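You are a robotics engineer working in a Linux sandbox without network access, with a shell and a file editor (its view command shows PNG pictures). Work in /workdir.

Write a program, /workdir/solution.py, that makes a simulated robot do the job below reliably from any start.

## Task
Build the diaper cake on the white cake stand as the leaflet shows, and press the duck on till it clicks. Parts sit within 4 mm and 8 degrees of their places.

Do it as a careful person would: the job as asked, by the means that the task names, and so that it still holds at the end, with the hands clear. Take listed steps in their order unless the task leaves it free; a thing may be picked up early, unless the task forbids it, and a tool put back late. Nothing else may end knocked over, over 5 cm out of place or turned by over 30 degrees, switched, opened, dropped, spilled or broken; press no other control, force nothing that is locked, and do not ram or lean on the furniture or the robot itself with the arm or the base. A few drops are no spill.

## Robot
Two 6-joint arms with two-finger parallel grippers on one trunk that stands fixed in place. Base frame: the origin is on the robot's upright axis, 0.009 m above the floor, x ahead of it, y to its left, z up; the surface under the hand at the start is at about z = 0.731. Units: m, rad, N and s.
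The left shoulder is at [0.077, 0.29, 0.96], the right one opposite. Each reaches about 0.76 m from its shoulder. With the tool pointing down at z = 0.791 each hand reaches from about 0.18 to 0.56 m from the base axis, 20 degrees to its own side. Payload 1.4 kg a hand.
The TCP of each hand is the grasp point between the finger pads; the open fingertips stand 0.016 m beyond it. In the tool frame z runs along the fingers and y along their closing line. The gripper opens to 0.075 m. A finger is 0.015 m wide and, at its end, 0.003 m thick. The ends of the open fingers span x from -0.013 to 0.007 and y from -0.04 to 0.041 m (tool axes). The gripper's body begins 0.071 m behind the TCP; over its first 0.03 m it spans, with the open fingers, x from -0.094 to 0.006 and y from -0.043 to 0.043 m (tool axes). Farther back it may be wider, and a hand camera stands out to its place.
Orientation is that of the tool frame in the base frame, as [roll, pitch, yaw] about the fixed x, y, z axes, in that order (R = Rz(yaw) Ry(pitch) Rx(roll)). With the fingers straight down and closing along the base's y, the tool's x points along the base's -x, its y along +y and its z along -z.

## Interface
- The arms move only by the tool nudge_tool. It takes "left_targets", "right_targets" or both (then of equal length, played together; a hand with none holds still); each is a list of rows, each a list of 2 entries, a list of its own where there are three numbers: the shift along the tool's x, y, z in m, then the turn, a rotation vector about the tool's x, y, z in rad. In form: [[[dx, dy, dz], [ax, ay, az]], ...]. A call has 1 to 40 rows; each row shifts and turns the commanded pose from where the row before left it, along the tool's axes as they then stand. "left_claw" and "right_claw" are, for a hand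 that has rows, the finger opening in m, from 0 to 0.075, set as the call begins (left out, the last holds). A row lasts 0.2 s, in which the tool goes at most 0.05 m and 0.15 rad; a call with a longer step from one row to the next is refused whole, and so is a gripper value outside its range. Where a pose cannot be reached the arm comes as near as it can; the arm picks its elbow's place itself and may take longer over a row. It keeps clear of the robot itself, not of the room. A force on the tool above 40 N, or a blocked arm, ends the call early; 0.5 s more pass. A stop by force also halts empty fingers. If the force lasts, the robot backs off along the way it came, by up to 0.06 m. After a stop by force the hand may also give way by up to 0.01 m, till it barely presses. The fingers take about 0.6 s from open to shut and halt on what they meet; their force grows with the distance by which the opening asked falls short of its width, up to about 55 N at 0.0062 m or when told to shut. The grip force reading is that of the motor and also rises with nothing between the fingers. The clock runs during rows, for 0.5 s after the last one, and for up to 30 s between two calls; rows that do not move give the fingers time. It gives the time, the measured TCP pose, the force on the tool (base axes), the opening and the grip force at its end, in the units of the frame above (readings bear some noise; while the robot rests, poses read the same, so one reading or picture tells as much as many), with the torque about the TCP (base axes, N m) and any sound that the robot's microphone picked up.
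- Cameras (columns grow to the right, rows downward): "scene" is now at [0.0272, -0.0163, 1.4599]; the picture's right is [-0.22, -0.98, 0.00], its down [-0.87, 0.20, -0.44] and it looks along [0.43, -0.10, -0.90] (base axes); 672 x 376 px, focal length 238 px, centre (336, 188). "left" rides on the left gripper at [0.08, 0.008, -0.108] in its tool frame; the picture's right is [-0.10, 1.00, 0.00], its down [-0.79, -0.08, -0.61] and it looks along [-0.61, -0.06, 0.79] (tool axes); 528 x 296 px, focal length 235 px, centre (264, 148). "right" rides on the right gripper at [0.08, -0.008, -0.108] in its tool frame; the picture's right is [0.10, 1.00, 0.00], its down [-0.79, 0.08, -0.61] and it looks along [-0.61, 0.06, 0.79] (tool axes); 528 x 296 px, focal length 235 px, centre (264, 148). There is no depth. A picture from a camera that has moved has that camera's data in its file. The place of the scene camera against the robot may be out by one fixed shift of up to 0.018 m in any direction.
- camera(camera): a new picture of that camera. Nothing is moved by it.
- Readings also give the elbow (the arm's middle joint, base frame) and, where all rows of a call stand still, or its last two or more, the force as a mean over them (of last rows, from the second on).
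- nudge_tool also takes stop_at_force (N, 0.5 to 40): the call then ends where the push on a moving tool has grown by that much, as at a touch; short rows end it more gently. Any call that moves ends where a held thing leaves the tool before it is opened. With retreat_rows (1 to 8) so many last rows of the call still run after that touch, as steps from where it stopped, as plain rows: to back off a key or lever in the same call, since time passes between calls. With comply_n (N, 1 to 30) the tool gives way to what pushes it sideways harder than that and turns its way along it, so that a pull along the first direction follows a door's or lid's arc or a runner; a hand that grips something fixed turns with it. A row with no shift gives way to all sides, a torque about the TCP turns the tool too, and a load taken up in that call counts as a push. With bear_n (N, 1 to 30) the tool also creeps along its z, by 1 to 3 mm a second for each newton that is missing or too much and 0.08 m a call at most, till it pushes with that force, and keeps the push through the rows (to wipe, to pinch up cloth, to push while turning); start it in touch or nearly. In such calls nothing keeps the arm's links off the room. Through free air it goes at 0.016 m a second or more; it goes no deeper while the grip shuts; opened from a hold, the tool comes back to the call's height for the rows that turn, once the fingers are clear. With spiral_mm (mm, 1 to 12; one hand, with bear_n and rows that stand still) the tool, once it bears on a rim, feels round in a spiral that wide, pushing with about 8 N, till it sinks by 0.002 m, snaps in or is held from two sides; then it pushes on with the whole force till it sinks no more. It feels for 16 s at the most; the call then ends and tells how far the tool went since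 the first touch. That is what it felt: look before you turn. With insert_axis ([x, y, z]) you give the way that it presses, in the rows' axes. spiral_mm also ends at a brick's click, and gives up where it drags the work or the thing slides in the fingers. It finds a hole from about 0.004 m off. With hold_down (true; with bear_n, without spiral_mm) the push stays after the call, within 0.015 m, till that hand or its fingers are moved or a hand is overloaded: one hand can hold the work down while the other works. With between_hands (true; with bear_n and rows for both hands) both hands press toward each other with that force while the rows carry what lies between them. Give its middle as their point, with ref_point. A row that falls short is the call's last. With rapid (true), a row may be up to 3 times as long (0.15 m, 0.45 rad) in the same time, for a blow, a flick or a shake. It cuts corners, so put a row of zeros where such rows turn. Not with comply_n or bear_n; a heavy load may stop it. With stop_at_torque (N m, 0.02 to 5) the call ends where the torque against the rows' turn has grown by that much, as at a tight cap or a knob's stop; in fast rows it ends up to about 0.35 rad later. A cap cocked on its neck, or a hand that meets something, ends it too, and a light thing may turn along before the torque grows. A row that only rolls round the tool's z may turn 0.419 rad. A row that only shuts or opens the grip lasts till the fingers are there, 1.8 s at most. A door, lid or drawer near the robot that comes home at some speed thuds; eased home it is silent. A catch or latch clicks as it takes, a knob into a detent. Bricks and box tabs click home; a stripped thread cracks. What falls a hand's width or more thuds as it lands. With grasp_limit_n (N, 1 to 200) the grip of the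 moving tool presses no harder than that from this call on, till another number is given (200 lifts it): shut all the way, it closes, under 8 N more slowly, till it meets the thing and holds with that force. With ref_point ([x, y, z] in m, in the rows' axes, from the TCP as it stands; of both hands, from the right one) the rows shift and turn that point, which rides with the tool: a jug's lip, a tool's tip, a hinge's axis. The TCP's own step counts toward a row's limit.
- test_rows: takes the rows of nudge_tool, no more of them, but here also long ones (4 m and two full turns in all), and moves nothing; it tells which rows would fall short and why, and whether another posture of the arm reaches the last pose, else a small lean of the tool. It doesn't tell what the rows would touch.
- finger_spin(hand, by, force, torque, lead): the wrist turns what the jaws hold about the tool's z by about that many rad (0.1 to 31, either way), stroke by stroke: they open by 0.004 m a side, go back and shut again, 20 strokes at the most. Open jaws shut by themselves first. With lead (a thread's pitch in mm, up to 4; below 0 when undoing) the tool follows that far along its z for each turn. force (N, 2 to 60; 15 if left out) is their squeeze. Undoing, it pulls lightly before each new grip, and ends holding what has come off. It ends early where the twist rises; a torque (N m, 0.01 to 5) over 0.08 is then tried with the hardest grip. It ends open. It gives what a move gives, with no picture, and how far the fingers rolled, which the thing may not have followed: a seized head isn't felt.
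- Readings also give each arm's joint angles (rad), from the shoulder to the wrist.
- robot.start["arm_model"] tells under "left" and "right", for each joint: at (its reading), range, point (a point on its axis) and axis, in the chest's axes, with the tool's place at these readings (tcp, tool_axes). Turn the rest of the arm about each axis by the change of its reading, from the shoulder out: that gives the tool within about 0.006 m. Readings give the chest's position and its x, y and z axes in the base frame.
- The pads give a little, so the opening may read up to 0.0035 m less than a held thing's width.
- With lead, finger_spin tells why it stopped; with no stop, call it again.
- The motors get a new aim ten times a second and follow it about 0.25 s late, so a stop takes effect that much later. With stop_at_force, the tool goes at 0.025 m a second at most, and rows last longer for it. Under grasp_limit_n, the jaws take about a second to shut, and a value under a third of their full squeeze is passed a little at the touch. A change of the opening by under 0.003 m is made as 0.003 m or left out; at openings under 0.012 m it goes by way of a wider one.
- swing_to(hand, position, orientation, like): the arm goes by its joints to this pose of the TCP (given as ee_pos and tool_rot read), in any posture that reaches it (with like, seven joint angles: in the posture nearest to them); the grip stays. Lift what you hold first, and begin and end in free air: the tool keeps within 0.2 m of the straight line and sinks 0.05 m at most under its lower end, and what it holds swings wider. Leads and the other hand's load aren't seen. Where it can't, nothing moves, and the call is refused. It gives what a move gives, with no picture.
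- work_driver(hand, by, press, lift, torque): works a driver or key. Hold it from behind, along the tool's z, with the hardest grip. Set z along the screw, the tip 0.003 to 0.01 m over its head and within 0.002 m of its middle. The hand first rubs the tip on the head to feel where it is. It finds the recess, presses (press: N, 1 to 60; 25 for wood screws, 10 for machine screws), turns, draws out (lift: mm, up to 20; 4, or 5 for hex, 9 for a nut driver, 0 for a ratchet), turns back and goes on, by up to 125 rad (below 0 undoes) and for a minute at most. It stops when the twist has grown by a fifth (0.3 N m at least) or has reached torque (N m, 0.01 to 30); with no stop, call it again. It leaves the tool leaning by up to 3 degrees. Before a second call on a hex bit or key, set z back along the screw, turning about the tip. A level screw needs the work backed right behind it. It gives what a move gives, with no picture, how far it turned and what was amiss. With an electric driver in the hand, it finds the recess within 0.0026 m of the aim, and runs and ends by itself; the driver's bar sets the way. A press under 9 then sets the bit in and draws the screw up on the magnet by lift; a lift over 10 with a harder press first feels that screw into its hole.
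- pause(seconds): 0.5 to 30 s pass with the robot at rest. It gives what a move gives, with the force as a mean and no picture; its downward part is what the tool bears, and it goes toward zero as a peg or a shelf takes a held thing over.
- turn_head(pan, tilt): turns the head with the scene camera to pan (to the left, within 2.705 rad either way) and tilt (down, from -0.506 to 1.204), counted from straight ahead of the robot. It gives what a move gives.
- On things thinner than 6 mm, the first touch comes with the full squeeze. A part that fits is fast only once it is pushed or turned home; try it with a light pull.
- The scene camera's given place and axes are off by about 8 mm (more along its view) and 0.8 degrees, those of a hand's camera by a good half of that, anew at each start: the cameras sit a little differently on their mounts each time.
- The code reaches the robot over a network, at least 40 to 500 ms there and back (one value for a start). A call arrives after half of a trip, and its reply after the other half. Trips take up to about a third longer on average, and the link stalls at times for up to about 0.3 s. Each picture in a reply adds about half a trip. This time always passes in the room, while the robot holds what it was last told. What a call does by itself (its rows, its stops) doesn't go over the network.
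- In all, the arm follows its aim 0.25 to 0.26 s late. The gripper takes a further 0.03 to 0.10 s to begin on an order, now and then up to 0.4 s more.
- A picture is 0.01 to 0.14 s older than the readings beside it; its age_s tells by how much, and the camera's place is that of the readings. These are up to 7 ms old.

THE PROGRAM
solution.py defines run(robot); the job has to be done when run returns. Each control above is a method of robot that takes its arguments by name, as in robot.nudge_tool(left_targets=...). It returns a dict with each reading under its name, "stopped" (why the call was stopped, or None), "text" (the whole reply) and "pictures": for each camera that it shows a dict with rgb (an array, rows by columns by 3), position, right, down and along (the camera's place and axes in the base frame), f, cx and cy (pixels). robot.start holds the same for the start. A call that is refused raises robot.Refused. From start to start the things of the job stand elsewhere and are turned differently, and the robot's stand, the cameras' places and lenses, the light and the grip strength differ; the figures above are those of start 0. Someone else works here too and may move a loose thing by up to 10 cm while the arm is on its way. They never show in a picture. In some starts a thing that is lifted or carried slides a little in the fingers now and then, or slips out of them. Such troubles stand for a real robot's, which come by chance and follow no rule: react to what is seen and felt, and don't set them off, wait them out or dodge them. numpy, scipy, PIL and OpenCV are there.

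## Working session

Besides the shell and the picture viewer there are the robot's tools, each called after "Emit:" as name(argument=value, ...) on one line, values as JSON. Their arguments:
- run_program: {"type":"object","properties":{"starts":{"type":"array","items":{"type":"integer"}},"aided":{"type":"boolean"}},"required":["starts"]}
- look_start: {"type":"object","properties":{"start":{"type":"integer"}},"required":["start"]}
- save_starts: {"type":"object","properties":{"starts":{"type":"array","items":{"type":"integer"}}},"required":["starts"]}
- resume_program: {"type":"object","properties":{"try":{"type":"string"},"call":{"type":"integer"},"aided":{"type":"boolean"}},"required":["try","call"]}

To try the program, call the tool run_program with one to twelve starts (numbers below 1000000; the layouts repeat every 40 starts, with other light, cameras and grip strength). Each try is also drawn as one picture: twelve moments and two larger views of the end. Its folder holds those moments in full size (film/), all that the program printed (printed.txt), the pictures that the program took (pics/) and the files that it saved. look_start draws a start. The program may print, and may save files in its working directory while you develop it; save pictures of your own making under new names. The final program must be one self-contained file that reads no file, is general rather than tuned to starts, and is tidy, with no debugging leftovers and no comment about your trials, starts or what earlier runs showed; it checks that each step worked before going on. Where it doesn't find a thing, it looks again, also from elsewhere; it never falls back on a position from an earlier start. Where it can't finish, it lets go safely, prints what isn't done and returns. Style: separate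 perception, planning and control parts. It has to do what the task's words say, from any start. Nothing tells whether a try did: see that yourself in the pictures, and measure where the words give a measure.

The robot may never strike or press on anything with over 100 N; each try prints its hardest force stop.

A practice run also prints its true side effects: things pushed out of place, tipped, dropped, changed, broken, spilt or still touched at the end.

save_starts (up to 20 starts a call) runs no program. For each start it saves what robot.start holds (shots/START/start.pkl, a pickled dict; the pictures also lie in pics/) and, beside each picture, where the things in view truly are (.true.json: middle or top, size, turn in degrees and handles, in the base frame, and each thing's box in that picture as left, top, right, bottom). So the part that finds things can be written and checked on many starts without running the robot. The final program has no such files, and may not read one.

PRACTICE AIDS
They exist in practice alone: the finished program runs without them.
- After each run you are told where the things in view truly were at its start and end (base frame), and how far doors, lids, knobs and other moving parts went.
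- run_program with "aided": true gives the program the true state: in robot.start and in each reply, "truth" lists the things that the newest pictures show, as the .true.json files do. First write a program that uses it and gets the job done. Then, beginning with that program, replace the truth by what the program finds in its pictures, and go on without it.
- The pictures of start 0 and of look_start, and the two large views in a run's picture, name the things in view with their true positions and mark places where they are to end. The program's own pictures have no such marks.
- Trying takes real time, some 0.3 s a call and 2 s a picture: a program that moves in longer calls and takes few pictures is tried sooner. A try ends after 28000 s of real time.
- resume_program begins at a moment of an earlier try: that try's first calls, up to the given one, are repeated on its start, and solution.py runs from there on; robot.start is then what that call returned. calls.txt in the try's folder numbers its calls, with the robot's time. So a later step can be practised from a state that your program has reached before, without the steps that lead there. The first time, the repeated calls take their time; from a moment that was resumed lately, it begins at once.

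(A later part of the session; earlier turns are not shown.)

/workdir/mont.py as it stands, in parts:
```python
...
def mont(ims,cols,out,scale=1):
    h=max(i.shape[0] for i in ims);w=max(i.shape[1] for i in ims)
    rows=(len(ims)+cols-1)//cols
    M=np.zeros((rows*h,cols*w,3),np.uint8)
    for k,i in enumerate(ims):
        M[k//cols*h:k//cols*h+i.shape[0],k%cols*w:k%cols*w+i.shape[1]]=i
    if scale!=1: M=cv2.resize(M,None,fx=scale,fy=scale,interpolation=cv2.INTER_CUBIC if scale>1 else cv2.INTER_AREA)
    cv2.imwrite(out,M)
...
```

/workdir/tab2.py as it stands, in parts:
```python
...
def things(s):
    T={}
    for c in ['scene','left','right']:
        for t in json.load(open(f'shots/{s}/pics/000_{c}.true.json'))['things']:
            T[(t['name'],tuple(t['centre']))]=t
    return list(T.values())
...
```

View /workdir/v/a.png

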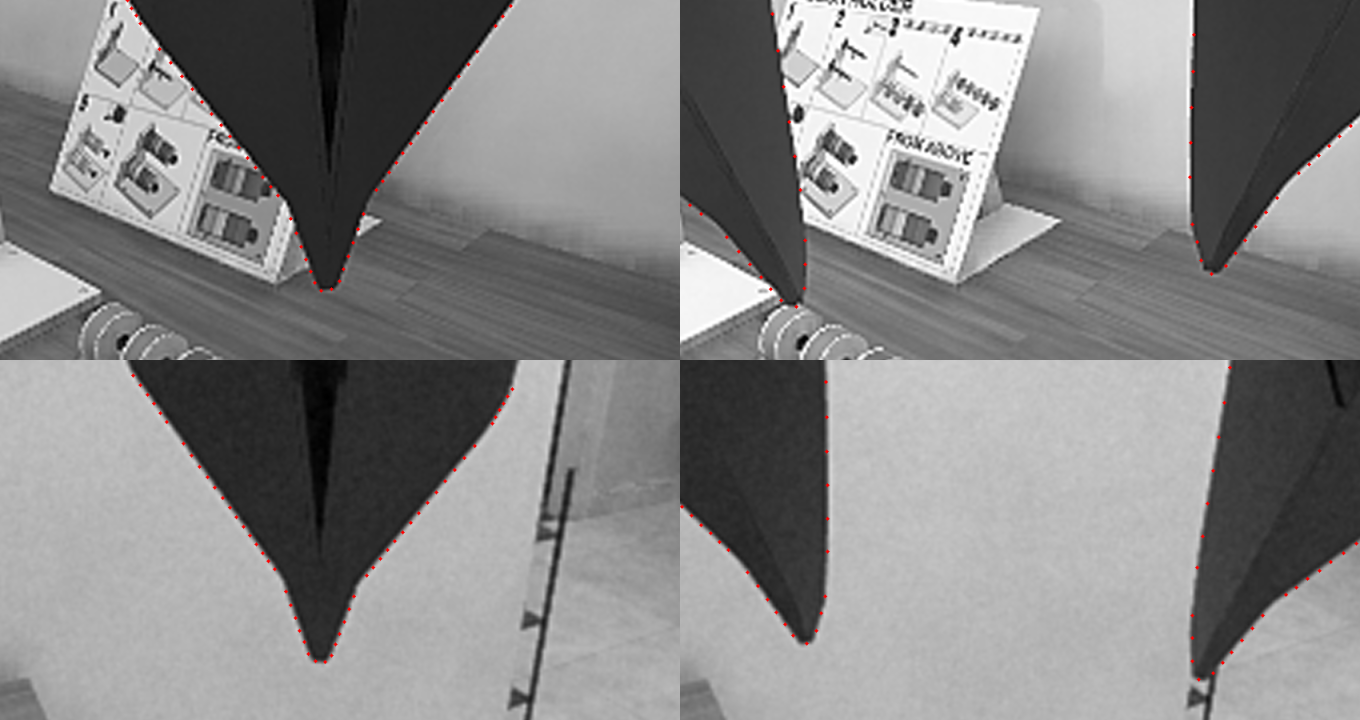

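```bash
cd /workdir && ls && cat lib1.py
```

```text
a1.py
a10.py
a2.py
a3.py
a4.py
a5.py
a6.py
a7.py
a8.py
a9.py
body.py
cams.pkl
cams2.pkl
k0.py
lib0.py
lib1.py
mont.py
mounts.pkl
pics
runs
shots
solution.py
start0
tab.py
tab2.py
v
vis1.py
import numpy as np, cv2, json, pickle, time
from scipy.spatial.transform import Rotation as Rot
np.set_printoptions(precision=4,suppress=True,linewidth=160)
def rpy(v): return Rot.from_euler('xyz',v).as_matrix()
def rv(v): return Rot.from_rotvec(v).as_matrix()
def logR(R): return Rot.from_matrix(R).as_rotvec()
DOWN=np.diag([-1.,1,-1])
def ori(yaw=0,pitch=0): return rv([0,0,yaw])@rv([0,-pitch,0])@DOWN
BASE={'left':np.array([.06,.3,.96]),'right':np.array([.06,-.3,.96])}
LINK=np.array([[.02,0,0],[0,0,.264],[-.06,0,.245],[0,0,.074],[0,0,0],[.044,0,.1663]])
AX=np.eye(3)[[2,1,1,1,0,2]]
LO=np.array([-2.5,-1.53,.3,-1.53,-1.53,-2.05]);HI=np.array([2.5,2.05,3.05,1.53,1.53,2.05])
def fk(h,q,full=False):
    p=BASE[h].copy();R=np.eye(3);P=[];A=[]
    for i in range(6):
        P.append(p);A.append(R@AX[i]);R=R@rv(AX[i]*q[i]);p=p+R@LINK[i]
    return (p,R,np.array(P),np.array(A)) if full else (p,R)
def ik(h,p,R):
    w=p-R@LINK[5]-BASE[h];q0=np.arctan2(w[1],w[0]);M=rv([0,0,-q0])@R
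    q4=np.arcsin(-M[1,2]);s=np.arctan2(M[0,2],M[2,2])%(2*np.pi);q5=np.arctan2(M[1,0],M[1,1])
    r=np.hypot(w[0],w[1])-.02-.074*np.sin(s);z=w[2]-.074*np.cos(s)
    a,b=.264,np.hypot(.06,.245);c=(r*r+z*z-a*a-b*b)/(2*a*b)
    if abs(c)>1:return None
    e=np.arccos(c);q1=np.arctan2(r,z)-np.arctan2(b*np.sin(e),a+b*c);q2=e+np.arctan2(.06,.245)
    q=np.array([q0,q1,q2,s-q1-q2,q4,q5])
    return q if np.all(q>LO)&np.all(q<HI) else None
def canon(h,j):
    s=-1 if h=='left' else 1
    return np.array([s*j[0],j[1],j[3],j[4],s*(j[5]-np.pi/2),s*j[6]])
LOG=[]
class Arm:
    def __init__(s,robot,h):
        s.r=robot;s.h=h;s.last=robot.start
        s.p,s.R=s.meas();s.q=canon(h,s.last[h+'_joint angles'])
    def meas(s): return np.array(s.last[s.h+'_ee_pos']),rpy(s.last[s.h+'_tool_rot'])
    def send(s,poses,claw=None,hold=0,**kw):
        rows=[]
        for p,R in poses:
            rows.append([(s.R.T@(p-s.p)).tolist(),logR(s.R.T@R).tolist()]);s.p,s.R=p,R
        rows+=[[[0,0,0],[0,0,0]]]*hold
        a={s.h+'_targets':rows}
        if claw is not None:a[s.h+'_claw']=claw
        L=s.last=s.r.nudge_tool(**a,**kw)
        pm,Rm=s.meas();q=ik(s.h,s.p,s.R)
        if q is not None:s.q=q
        LOG.append(dict(k='move',h=s.h,p=s.p,R=s.R,q=s.q,r={k:v for k,v in L.items() if k!='pictures'}))
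        if 0:print(s.h[0],L['time'],s.p.round(3),'err',((pm-s.p)*1e3).round(1),'dq',((canon(s.h,L[s.h+'_joint angles'])-s.q)*1e3).round(),'F',L[s.h+'_contact_force'],L[s.h+'_finger_gap'],L[s.h+'_grip_force'],L['stopped'])
        if L['stopped'] or np.linalg.norm(pm-s.p)>.03: print(L['text'][-400:]);s.p,s.R=pm,Rm
        return L
    def go(s,p,R=None,step=0.04,**kw):
        p=np.array(p,float);R=s.R if R is None else R
        w=logR(s.R.T@R);d=p-s.p
        n=int(max(1,np.ceil(np.linalg.norm(d)/step),np.ceil(np.linalg.norm(w)/0.14)))
        return s.send([(s.p+d*i/n,s.R@rv(w*i/n)) for i in range(1,n+1)],**kw)
    def goq(s,q,**kw):
        n=1
        while True:
            P=[(s.p,s.R)]+[fk(s.h,s.q+(q-s.q)*i/n) for i in range(1,n+1)]
            if all(np.linalg.norm(a[0]-b[0])<.045 and np.linalg.norm(logR(a[1].T@b[1]))<.14 for a,b in zip(P,P[1:])):break
            n+=1
        return s.send(P[1:],**kw)
    def pic(s,c=None):
        c=c or s.h;r=s.r.camera(camera=c);LOG.append(dict(k='pic',h=c,pic=r['pictures'][c],truth=r.get('truth'),r={k:v for k,v in s.last.items() if k!='pictures'}));return r
def save(robot): pickle.dump((robot.start,LOG),open('log.pkl','wb'))
```

```bash
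cd /workdir && cat vis1.py && cat mont.py && cat tab2.py && cat a10.py && cat a4.py
```

```text
from lib1 import *
WOOD,WHITE,BLUE,YELLOW,TAN,DARK=range(6)
SHAPES={
 'cake stand':[[0,.1,0,.014,WHITE],[0,.07,.014,.018,WHITE],[0,.0265,.018,.05,TAN],[0,.018,.05,.06,TAN],[0,.008,.06,.197,TAN],[0,.005,.197,.2103,TAN]],
 'ribbon band':[[.072,.075,0,.046,WHITE],[.074,.0755,.003,.043,BLUE]],
 'cake tier':[[.009,.06,0,.004,WHITE],[.053,.056,.004,.044,WHITE],[.055,.0565,.007,.041,BLUE]],
 'diaper roll':[[0,.021,0,.085,WHITE]],'terry roll':[[0,.021,0,.085,YELLOW]]}
class Body:
    def __init__(s,name,p,R=None): s.name=name;s.p=np.array(p,float);s.R=np.eye(3) if R is None else R;s.tubes=np.array(SHAPES[name])
def sig(x): return 1/(1+np.exp(-np.clip(x,-30,30)))
class View:
    def __init__(s,pic):
        s.rgb=pic['rgb'].astype(np.float32);s.f=pic['f'];s.c=np.array([pic['cx']-.5,pic['cy']-.5])
        s.p=np.array(pic['position']);s.R=Rot.from_matrix(np.array([pic['right'],pic['down'],pic['along']]).T).as_matrix()
        s.p0,s.R0=s.p.copy(),s.R.copy()
        g=cv2.GaussianBlur(s.rgb,(0,0),.7);r,gr,b=g[...,0],g[...,1],g[...,2]
        w=(r-b)/(r+b+10);v=g.max(2)
        dark=((v<85)&(abs(w)<.15)).astype(np.uint8);dark=cv2.morphologyEx(dark,cv2.MORPH_OPEN,np.ones((3,3)))
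        s.block=cv2.dilate(dark,np.ones((7,7))).astype(np.float32)
        yel=sig((w-.47)/.03);blue=sig((-.2-w)/.04);white=sig((.17-w)/.025)*(1-blue)*sig((v-80)/8)
        wood=np.clip(1-yel-blue-white,0,1);tan=wood*sig((gr-140)/15)
        s.member=np.dstack([wood-tan,white,blue,yel,tan]).astype(np.float32)
    def proj(s,X):
        c=(X-s.p)@s.R;return s.f*c[...,:2]/np.maximum(c[...,2:],1e-3)+s.c
    def rays(s,u): return np.concatenate([(u-s.c)/s.f,np.ones(u.shape[:-1]+(1,))],-1)@s.R.T
def sample(img,u):
    u=u.astype(np.float32);return cv2.remap(img,u[...,0],u[...,1],cv2.INTER_LINEAR,borderMode=cv2.BORDER_REPLICATE)
def cast(o,D,bodies):
    depth=np.full(len(D),9.);col=np.zeros(len(D),int)
    for b in bodies:
        e=b.R.T@(o-b.p);d=D@b.R;a=d[:,0]**2+d[:,1]**2;m=-(d[:,:2]@e[:2])/a;near=e[:2]@e[:2]-m*m*a
        for ri,ro,z0,z1,c in b.tubes:
            k=np.flatnonzero(near<ro*ro);h=np.sqrt((ro*ro-near[k])/a[k]);ta,tb=(z0-e[2])/d[k,2],(z1-e[2])/d[k,2]
            t0=np.maximum(m[k]-h,np.minimum(ta,tb));t1=np.minimum(m[k]+h,np.maximum(ta,tb))
            h=np.sqrt(np.maximum(ri*ri-near[k],0)/a[k]);t0=np.where(abs(t0-m[k])<h,m[k]+h,t0)
            ok=(t0<t1)&(t0>0)&(t0<depth[k]);depth[k[ok]]=t0[ok];col[k[ok]]=c
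    return depth,col
def outline(v,b,gap=3):
    e=b.R.T@(v.p-b.p);sc=v.f/np.linalg.norm(e-[0,0,b.tubes[:,3].max()/2])/gap;X=[];T=[];I=[]
    for j,(ri,ro,z0,z1,c) in enumerate(b.tubes):
        for k,(r,z) in enumerate([(ro,z0),(ro,z1),(ri,z0),(ri,z1)]):
            if r==0:continue
            a=np.linspace(0,2*np.pi,int(2*np.pi*r*sc)+6,endpoint=False)
            X.append(np.c_[r*np.cos(a),r*np.sin(a),z+0*a]);T.append(np.c_[-np.sin(a),np.cos(a),0*a]);I+=[j*5+k]*len(a)
        if np.hypot(*e[:2])>ro:
            for sg in (1,-1):
                a=np.arctan2(e[1],e[0])+sg*np.arccos(ro/np.hypot(*e[:2]));z=np.linspace(z0,z1,int((z1-z0)*sc)+3)[1:-1]
                X.append(np.c_[ro*np.cos(a)+0*z,ro*np.sin(a)+0*z,z]);T.append(np.c_[0*z,0*z,1+0*z]);I+=[j*5+4]*len(z)
    return np.vstack(X),np.vstack(T),np.array(I)
def edges(v,bodies):
    O=[outline(v,b) for b in bodies]
    B=np.concatenate([[i]*len(o[0]) for i,o in enumerate(O)]);L=np.vstack([o[0] for o in O]);I=np.concatenate([o[2] for o in O])
    X=np.vstack([o[0]@b.R.T+b.p for o,b in zip(O,bodies)]);T=np.vstack([o[1]@b.R.T for o,b in zip(O,bodies)])
    u=v.proj(X);t=v.proj(X+1e-4*T)-u;n=np.c_[t[:,1],-t[:,0]]/(np.linalg.norm(t,axis=1)[:,None]+1e-12);z=(X-v.p)@v.R[:,2]
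    k=np.flatnonzero((z>.02)&(u>3).all(1)&(u<np.array(v.rgb.shape[1::-1])-4).all(1))
    k=k[sample(v.block,u[k][None])[0]<.1]
    d,c=cast(v.p,v.rays((u[k,None]+np.array([-2,-.05,.05,2])[:,None]*n[k,None]).reshape(-1,2)),bodies);d=d.reshape(-1,4);c=c.reshape(-1,4)
    ok=(c[:,0]==c[:,1])&(c[:,2]==c[:,3])&(c[:,1]!=c[:,2])&(abs(d[:,1:3].min(1)-z[k])<.005)
    k=k[ok];return dict(b=B[k],L=L[k],X=X[k],i=I[k],u=u[k],n=n[k],c=c[ok][:,1:3])
def contrast(v,E,offs,shift=0):
    U=E['u'][:,None]+shift+offs[:,None]*E['n'][:,None]
    M=np.concatenate([sample(v.member[...,:4].copy(),U),sample(v.member[...,4].copy(),U)[...,None]],-1);r=np.arange(len(U))
    return M[r,:,E['c'][:,1]]-M[r,:,E['c'][:,0]]
def measure(v,E,rng):
    offs=np.arange(-rng-3,rng+3.1,.5);C=contrast(v,E,offs);N=len(offs)
    sc=sum(C[:,6+k:N-6+k]-C[:,6-k:N-6-k] for k in (1,2,3,4,5))/10;o=offs[6:-6]
    j=(sc-.15*(o/rng)**2).argmax(1);r=np.arange(len(j));t=o[j];q=sc[r,j]
    f=np.arange(-3,3.1,.25)
    for _ in range(2):
        P=sample(v.rgb,E['u'][:,None]+(t[:,None]+f)[...,None]*E['n'][:,None])
        a,b=P[:,2:6].mean(1),P[:,-6:-2].mean(1);d=b-a
        G=np.maximum(np.einsum('nkc,nc->nk',np.diff(P,axis=1),d),0);fm=(f[1:]+f[:-1])/2
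        G=G**2*np.exp(-(fm/2)**4);t=t+(G@fm)/(G.sum(1)+1e-9)
    return t,(q>.2)&(np.linalg.norm(d,axis=1)>20)
def camjac(v,E):
    c=(E['X']-v.p)@v.R;n=E['n'];g=(v.f/c[:,2:])*np.c_[n,-(n*c[:,:2]).sum(1)/c[:,2]]@v.R.T
    return g,np.c_[-g,-np.cross(E['X']-v.p,g)]
def coarse(v,bodies):
    best=(-9,)
    R0=v.R
    for roll in (-.06,0,.06):
        v.R=R0@rv([0,0,roll]);E=edges(v,bodies);D=v.rays(np.r_[E['u']-3*E['n'],E['u']+3*E['n']])@v.R;c=np.r_[E['c'][:,0],E['c'][:,1]];c2=np.r_[E['c'][:,1],E['c'][:,0]]
        for a in np.arange(-.12,.121,.015):
            for b in np.arange(-.12,.121,.015):
                Q=rv([a,b,0]);d=D@Q;u=np.clip(np.round(v.f*d[:,:2]/d[:,2:]+v.c).astype(int),0,np.array(v.rgb.shape[1::-1])-1)
                sc=(v.member[u[:,1],u[:,0],c]-v.member[u[:,1],u[:,0],c2]).mean()
                if sc>best[0]:best=(sc,v.R@Q)
    v.R=best[1]
def fitcam(v,bodies,rs=(10,8,5,3,2,2)):
    for rng in rs:
        E=edges(v,bodies);t,ok=measure(v,E,rng);g,J=camjac(v,E);x=np.zeros(6)
        W=np.diag([1/.02**2]*3+[1/.1**2]*3)*rng**2;x0=np.r_[v.p-v.p0,logR(v.R@v.R0.T)]
        for it in range(6):
            r=t-J@x;w=ok/(1+(r/(rng*.2))**2)**2;x=np.linalg.solve(J.T@(J*w[:,None])+W,J.T@(w*t)-W@x0)
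        v.p=v.p+x[:3];v.R=rv(x[3:])@v.R
    r=t-J@x;return np.median(abs(r[ok])),np.mean(ok&(abs(r)<1))
def draw(v,bodies,k=3):
    im=cv2.resize(v.rgb[...,::-1].astype(np.uint8),None,fx=k,fy=k,interpolation=cv2.INTER_CUBIC);E=edges(v,bodies)
    for u in E['u']: cv2.circle(im,tuple(np.round((u+.5)*k-.5).astype(int)),1,(0,0,255),-1)
    return im[::-1,::-1]
def truth_bodies(LOG):
    T={}
    for l in LOG:
        for t in l.get('truth') or []:
            if t['name'] in SHAPES:T[(t['name'],tuple(t['centre']))]=t
    return [Body(t['name'],t['centre'][:2]+[t['foot_top_z'][0]]) for t in T.values()]
import sys,cv2,numpy as np
def mont(ims,cols,out,scale=1):
    h=max(i.shape[0] for i in ims);w=max(i.shape[1] for i in ims)
    rows=(len(ims)+cols-1)//cols
    M=np.zeros((rows*h,cols*w,3),np.uint8)
    for k,i in enumerate(ims):
        M[k//cols*h:k//cols*h+i.shape[0],k%cols*w:k%cols*w+i.shape[1]]=i
    if scale!=1: M=cv2.resize(M,None,fx=scale,fy=scale,interpolation=cv2.INTER_CUBIC if scale>1 else cv2.INTER_AREA)
    cv2.imwrite(out,M)
if __name__=='__main__':
    out,cols,scale=sys.argv[1],int(sys.argv[2]),float(sys.argv[3])
    ims=[]
    for f in sys.argv[4:]:
        i=cv2.imread(f); cv2.putText(i,f[-28:],(3,12),0,0.4,(0,0,255),1); ims.append(i)
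    mont(ims,cols,out,scale)
import json,pickle,numpy as np
def things(s):
    T={}
    for c in ['scene','left','right']:
        for t in json.load(open(f'shots/{s}/pics/000_{c}.true.json'))['things']:
            T[(t['name'],tuple(t['centre']))]=t
    return list(T.values())
if __name__=='__main__':
  B=np.array([[.06,.3],[.06,-.3]])
  for s in range(40):
    T=things(s);o=f'{s:2d}'
    for n in ['cake stand','ribbon band','cake tier','duck topper']:
        t=[t for t in T if t['name']==n]
        if not t: o+=' | -';continue
        t=t[0];r=np.linalg.norm(B-t['centre'][:2],axis=1)
        o+=f" | {r[0]:.2f} {r[1]:.2f} {t['yaw']:4.0f}" if n=='cake stand' else f" | {'LR'[r.argmin()]} {r.min():.2f} {t['yaw']:4.0f}"
    rr=[np.linalg.norm(B-t['centre'][:2],axis=1).min() for t in T if 'roll' in t['name']]
    o+=f' | {min(rr):.2f} {max(rr):.2f} n{len(rr)}'+str([t['yaw'] for t in T if 'diaper cake leaflet' in t['name']])+str(set(t['tilt'] for t in T if 'spool' not in t['name']))
    print(o)
from vis1 import *
from scipy.optimize import least_squares
import scipy.sparse as sp
obs=[]
def add(key,h,pic,r):
    v=View(pic);p,R=np.array(r[h+'_ee_pos']),rpy(r[h+'_tool_rot']);v.p=R.T@(v.p-p);v.R=R.T@v.R;v.p0,v.R0=v.p,v.R;v.g=v.rgb.mean(2);v.member=v.block=v.rgb=None;obs.append((key,v,r[h+'_finger_gap']))
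for s in range(40):
    d=pickle.load(open(f'shots/{s}/start.pkl','rb'))
    for h in BASE:add((s,h),h,d['pictures'][h],d)
for s in (0,32,38):
    st,LOG=pickle.load(open(f'runs/005_start{s}/log.pkl','rb'))
    for h in BASE:
        for l in [l for l in LOG if l['k']=='pic' and l['h']==h][:3]:add((s,h),h,l['pic'],l['r'])
keys=sorted(set(o[0] for o in obs))
V0=np.array([[[6,22,-56],[7,19.5,-46],[6.8,6,-12],[6.4,2,14],[6,0,15],[-8,0,13],[-57,2,-44]]]*2)*1e-3
def pts(V,gap,h):
    X=[];T=[]
    for s in (1,-1):
        W=V[int((s>0)!=(h=='left'))]*[1,s,1]+[0,s*gap/2,0]
        for i,n in ((0,6),(1,14),(2,6),(3,1),(4,3),(5,10)):
            if i>3 and gap<.03:continue
            t=(np.arange(n)+.5)/n*.9+.05;X.append(W[i]+t[:,None]*(W[i+1]-W[i]));T.append(np.tile(s*(W[i+1]-W[i]),(n,1)))
    return np.vstack(X),np.vstack(T)
def setc(x):
    for k,v,g in obs:
        d=x[42+6*keys.index(k):][:6];v.p=v.p0+d[:3]*.003;v.R=rv(d[3:]*.005)@v.R0
    return V0+x[:42].reshape(2,7,3)*.001
x=np.zeros(42+6*len(keys))
for rng in (20,14,8,5,3,3):
    V=setc(x);M=[]
    for k,v,g in obs:
        X,T=pts(V,g,k[1]);u=v.proj(X);t=v.proj(X+1e-3*T)-u;n=np.c_[t[:,1],-t[:,0]]/np.linalg.norm(t,axis=1)[:,None];n=-n
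        o=np.arange(-rng-2,rng+2.1,.25);P=sample(v.g,u[:,None]+o[:,None]*n[:,None]);G=(P[:,12:-4]-P[:,4:-12])*sig((85-P[:,:-16])/10);j=G.argmax(1)
        w=np.maximum(G,0)**2*(abs(np.arange(G.shape[1])-j[:,None])<8);M.append((u+n*((w@o[8:-8])/(w.sum(1)+1e-9))[:,None],n*(G.max(1)>20)[:,None]))
    def res(x):
        V=setc(x);return np.concatenate([((v.proj(pts(V,g,k[1])[0])-m[0])*m[1]).sum(1)/.4 for (k,v,g),m in zip(obs,M)]+[x])
    S=sp.lil_matrix((len(res(x)),len(x)));r=0
    for (k,v,g),m in zip(obs,M):
        c=42+6*keys.index(k);S[r:r+len(m[0]),:42]=1;S[r:r+len(m[0]),c:c+6]=1;r+=len(m[0])
    S[r+np.arange(len(x)),np.arange(len(x))]=1
    o=least_squares(res,x,jac_sparsity=S,loss='soft_l1',f_scale=max(2,rng/2),max_nfev=25);x=o.x;print(np.median(abs(o.fun[:r]))*.4)
print((setc(x)*1e3).round(1).tolist());C=x[42:].reshape(-1,6)*[3,3,3,5,5,5];print(C[::2].mean(0),C[1::2].mean(0),C.std(0),abs(C).max(0))
for s in (32,38,0):
    for h in BASE:print(s,h,C[keys.index((s,h))].round(1))
print(np.std([v.p0 for k,v,g in obs[:80:2]],0),np.mean([v.p0 for k,v,g in obs[:80:2]],0),np.std([v.p for k,v,g in obs[:80:2]],0))

import mont
V=setc(x);ims=[]
for k,v,g in obs[86:92:1]:
    im=cv2.cvtColor(cv2.resize(v.g.astype(np.uint8),None,fx=4,fy=4,interpolation=cv2.INTER_CUBIC),8)
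    for u in v.proj(pts(V,g,k[1])[0]): cv2.circle(im,tuple(np.round((u+.5)*4-.5).astype(int)),2,(0,0,255),-1)
    ims.append(im[::-1,::-1][350:800,650:1500])
mont.mont([ims[0],ims[2],ims[3],ims[5]],2,'v/a.png',.8)
pickle.dump({k:x[42+6*i:][:6]*[.003,.003,.003,.005,.005,.005] for i,k in enumerate(keys)},open('mounts.pkl','wb'))
from vis1 import *
cams=pickle.load(open('cams2.pkl','rb'))
def torque(P,A,p,R):
    C=[(P[1]+P[2])/2,(P[2]+P[3])/2,(P[3]+P[4])/2,p+R@[-.044,0,-.15],p+R@[-.025,0,-.09]];m=[1.4,1.,.45,.4,.8];first=[1,2,3,4,5]
    return np.array([sum(A[i]@np.cross(c-P[i],[0,0,-9.81*mm]) for c,mm,f in zip(C,m,first) if f>=i) for i in range(6)])
D={}
for s in (32,38,0):
    st,LOG=pickle.load(open(f'runs/005_start{s}/log.pkl','rb'))
    for h in BASE:
        L=[l for l in LOG if l['k']=='pic' and l['h']==h];rows=[]
        for i,l in enumerate(L[3:]):
            v=View(l['pic']);pc,Rc,_=cams[s,h,i];q=canon(h,l['r'][h+'_joint angles']);qp=canon(h,L[i+2]['r'][h+'_joint angles'])
            p,R,P,A=fk(h,q,True);dR=Rc@v.R0.T;y=np.r_[pc+dR@(p-v.p0)-p,logR(dR)]
            J=np.c_[np.cross(A,p-P),A].T;tq=torque(P,A,p,R);Z=np.zeros((3,3))
            F=dict(off=J,base=np.r_[np.eye(3),Z],tilt=np.c_[np.cross(np.eye(3)[:2],p-P[0]),np.eye(3)[:2]].T,mount=np.block([[R,Z],[Z,R]]),flex=(J*tq)[:,1:],dirn=J*np.sign(q-qp),gsign=(J*np.tanh(tq/.05))[:,3:],gain=J*q,wrot=np.r_[Z,np.eye(3)],sin=np.c_[J*np.sin(q),J*np.cos(q)])
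            rows.append((y,F,q,tq,J,np.sign(q-qp)))
        D[s,h]=rows
W=np.array([1,1,1,.15,.15,.15])*1e3
def fit(rows,keys):
    A=np.vstack([np.hstack([r[1][k] for k in keys])*W[:,None] for r in rows]);y=np.concatenate([r[0]*W for r in rows])
    x=np.linalg.solve(A.T@A+np.eye(A.shape[1])*(.3/.02)**2,A.T@y);return x,((y-A@x).reshape(-1,6))
if __name__=='__main__':
  for keys in (['mount'],['off','mount'],['off','mount','base','tilt'],['off','mount','flex'],['off','mount','dirn'],['off','mount','gsign'],['off','mount','gain'],['off','mount','flex','dirn'],['off','mount','flex','gsign'],['off','mount','flex','dirn','gsign'],['off','mount','flex','dirn','gsign','base','tilt'],['off','mount','flex','dirn','gsign','gain']):
    print(np.round([np.sqrt((fit(r,keys)[1]**2).mean()) for r in D.values()],2),keys)
  for k,r in D.items():
    x,res=fit(r,['off','mount','flex','dirn','gsign']);print(k,(x*1e3).round(1),res.std(0).round(2))
```

View /workdir/start0/pics/000_scene.png

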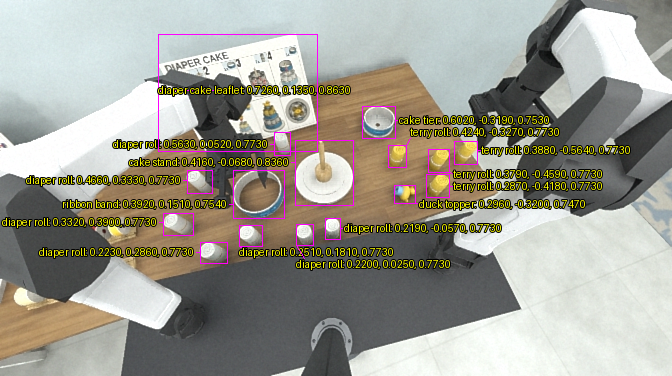

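```bash
cd /workdir && ls runs runs/004_start0/pics runs/005_start0 v | head -120; python -c "
from tab2 import *
for t in things(0): print(t)
" | cut -c1-400
```

```text
runs:
002_start1
004_start0
005_start0
005_start32
005_start38
006_start32
007_start32
008_start32
009_start32

runs/004_start0/pics:
000_left.json
000_left.png
000_right.json
000_right.png
000_scene.json
000_scene.png
002_left.json
002_left.png
004_left.json
004_left.png
006_left.json
006_left.png
009_left.json
009_left.png
011_left.json
011_left.png
013_left.json
013_left.png
016_left.json
016_left.png
018_left.json
018_left.png
020_left.json
020_left.png
023_left.json
023_left.png
025_left.json
025_left.png
027_left.json
027_left.png
030_right.json
030_right.png
032_right.json
032_right.png
037_right.json
037_right.png
041_right.json
041_right.png
043_right.json
043_right.png
044_scene.json
044_scene.png

runs/005_start0:
calls.txt
film
film.png
log.pkl
pics
printed.txt
solution.py

v:
a.png
b.png
{'name': 'cake stand', 'centre': [0.416, -0.068, 0.836], 'size': [0.2, 0.2, 0.21], 'yaw': -81.0, 'tilt': 0, 'foot_top_z': [0.731, 0.941], 'box': [403, 80, 528, 199]}
{'name': 'ribbon band', 'centre': [0.392, 0.151, 0.754], 'size': [0.151, 0.157, 0.046], 'yaw': -72.0, 'tilt': 0, 'foot_top_z': [0.731, 0.777], 'box': [524, 132, 528, 150]}
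{'name': 'cake tier', 'centre': [0.602, -0.319, 0.753], 'size': [0.12, 0.122, 0.044], 'yaw': -108.0, 'tilt': 0, 'foot_top_z': [0.731, 0.775], 'box': [288, 169, 322, 216]}
{'name': 'diaper roll', 'centre': [0.563, 0.052, 0.773], 'size': [0.042, 0.042, 0.085], 'yaw': 46.0, 'tilt': 0, 'foot_top_z': [0.731, 0.816], 'box': [460, 177, 508, 217]}
{'name': 'diaper roll', 'centre': [0.219, -0.057, 0.773], 'size': [0.042, 0.042, 0.085], 'yaw': 58.0, 'tilt': 0, 'foot_top_z': [0.731, 0.816]}
{'name': 'diaper roll', 'centre': [0.251, 0.181, 0.773], 'size': [0.042, 0.042, 0.085], 'yaw': 180.0, 'tilt': 0, 'foot_top_z': [0.731, 0.816]}
{'name': 'diaper roll', 'centre': [0.223, 0.286, 0.773], 'size': [0.042, 0.042, 0.085], 'yaw': 176.0, 'tilt': 0, 'foot_top_z': [0.731, 0.816]}
{'name': 'diaper roll', 'centre': [0.22, 0.025, 0.773], 'size': [0.042, 0.042, 0.085], 'yaw': -163.0, 'tilt': 0, 'foot_top_z': [0.731, 0.816]}
{'name': 'diaper roll', 'centre': [0.466, 0.333, 0.773], 'size': [0.042, 0.042, 0.085], 'yaw': -98.0, 'tilt': 0, 'foot_top_z': [0.731, 0.816]}
{'name': 'diaper roll', 'centre': [0.332, 0.39, 0.773], 'size': [0.042, 0.042, 0.085], 'yaw': -73.0, 'tilt': 0, 'foot_top_z': [0.731, 0.816]}
{'name': 'terry roll', 'centre': [0.379, -0.459, 0.773], 'size': [0.042, 0.042, 0.085], 'yaw': -146.0, 'tilt': 0, 'foot_top_z': [0.731, 0.816], 'box': [246, 90, 273, 136]}
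{'name': 'terry roll', 'centre': [0.424, -0.327, 0.773], 'size': [0.042, 0.042, 0.085], 'yaw': 55.0, 'tilt': 0, 'foot_top_z': [0.731, 0.816], 'box': [316, 117, 349, 156]}
{'name': 'terry roll', 'centre': [0.388, -0.564, 0.773], 'size': [0.042, 0.042, 0.085], 'yaw': -34.0, 'tilt': 0, 'foot_top_z': [0.731, 0.816], 'box': [177, 91, 213, 136]}
{'name': 'terry roll', 'centre': [0.287, -0.418, 0.773], 'size': [0.042, 0.042, 0.085], 'yaw': 24.0, 'tilt': 0, 'foot_top_z': [0.731, 0.816], 'box': [276, 35, 311, 83]}
{'name': 'duck topper', 'centre': [0.296, -0.32, 0.747], 'size': [0.066, 0.038, 0.066], 'yaw': -27.0, 'tilt': 107, 'foot_top_z': [0.717, 0.778], 'box': [328, 38, 377, 82]}
{'name': 'diaper cake leaflet', 'centre': [0.726, 0.135, 0.863], 'size': [0.42, 0.193, 0.265], 'yaw': -82.0, 'tilt': 0, 'foot_top_z': [0.731, 0.996], 'box': [395, 199, 528, 296]}
```

```bash
cd /workdir && python -c "
import cv2,mont
fs=['009_left','013_left','018_left','025_left','030_right','032_right','037_right','043_right']
ims=[cv2.imread(f'runs/004_start0/pics/{f}.png')[::-1,::-1].copy() for f in fs]
mont.mont(ims,2,'v/a.png',1.7)
"; ls pics
```

```text
(no output)
```

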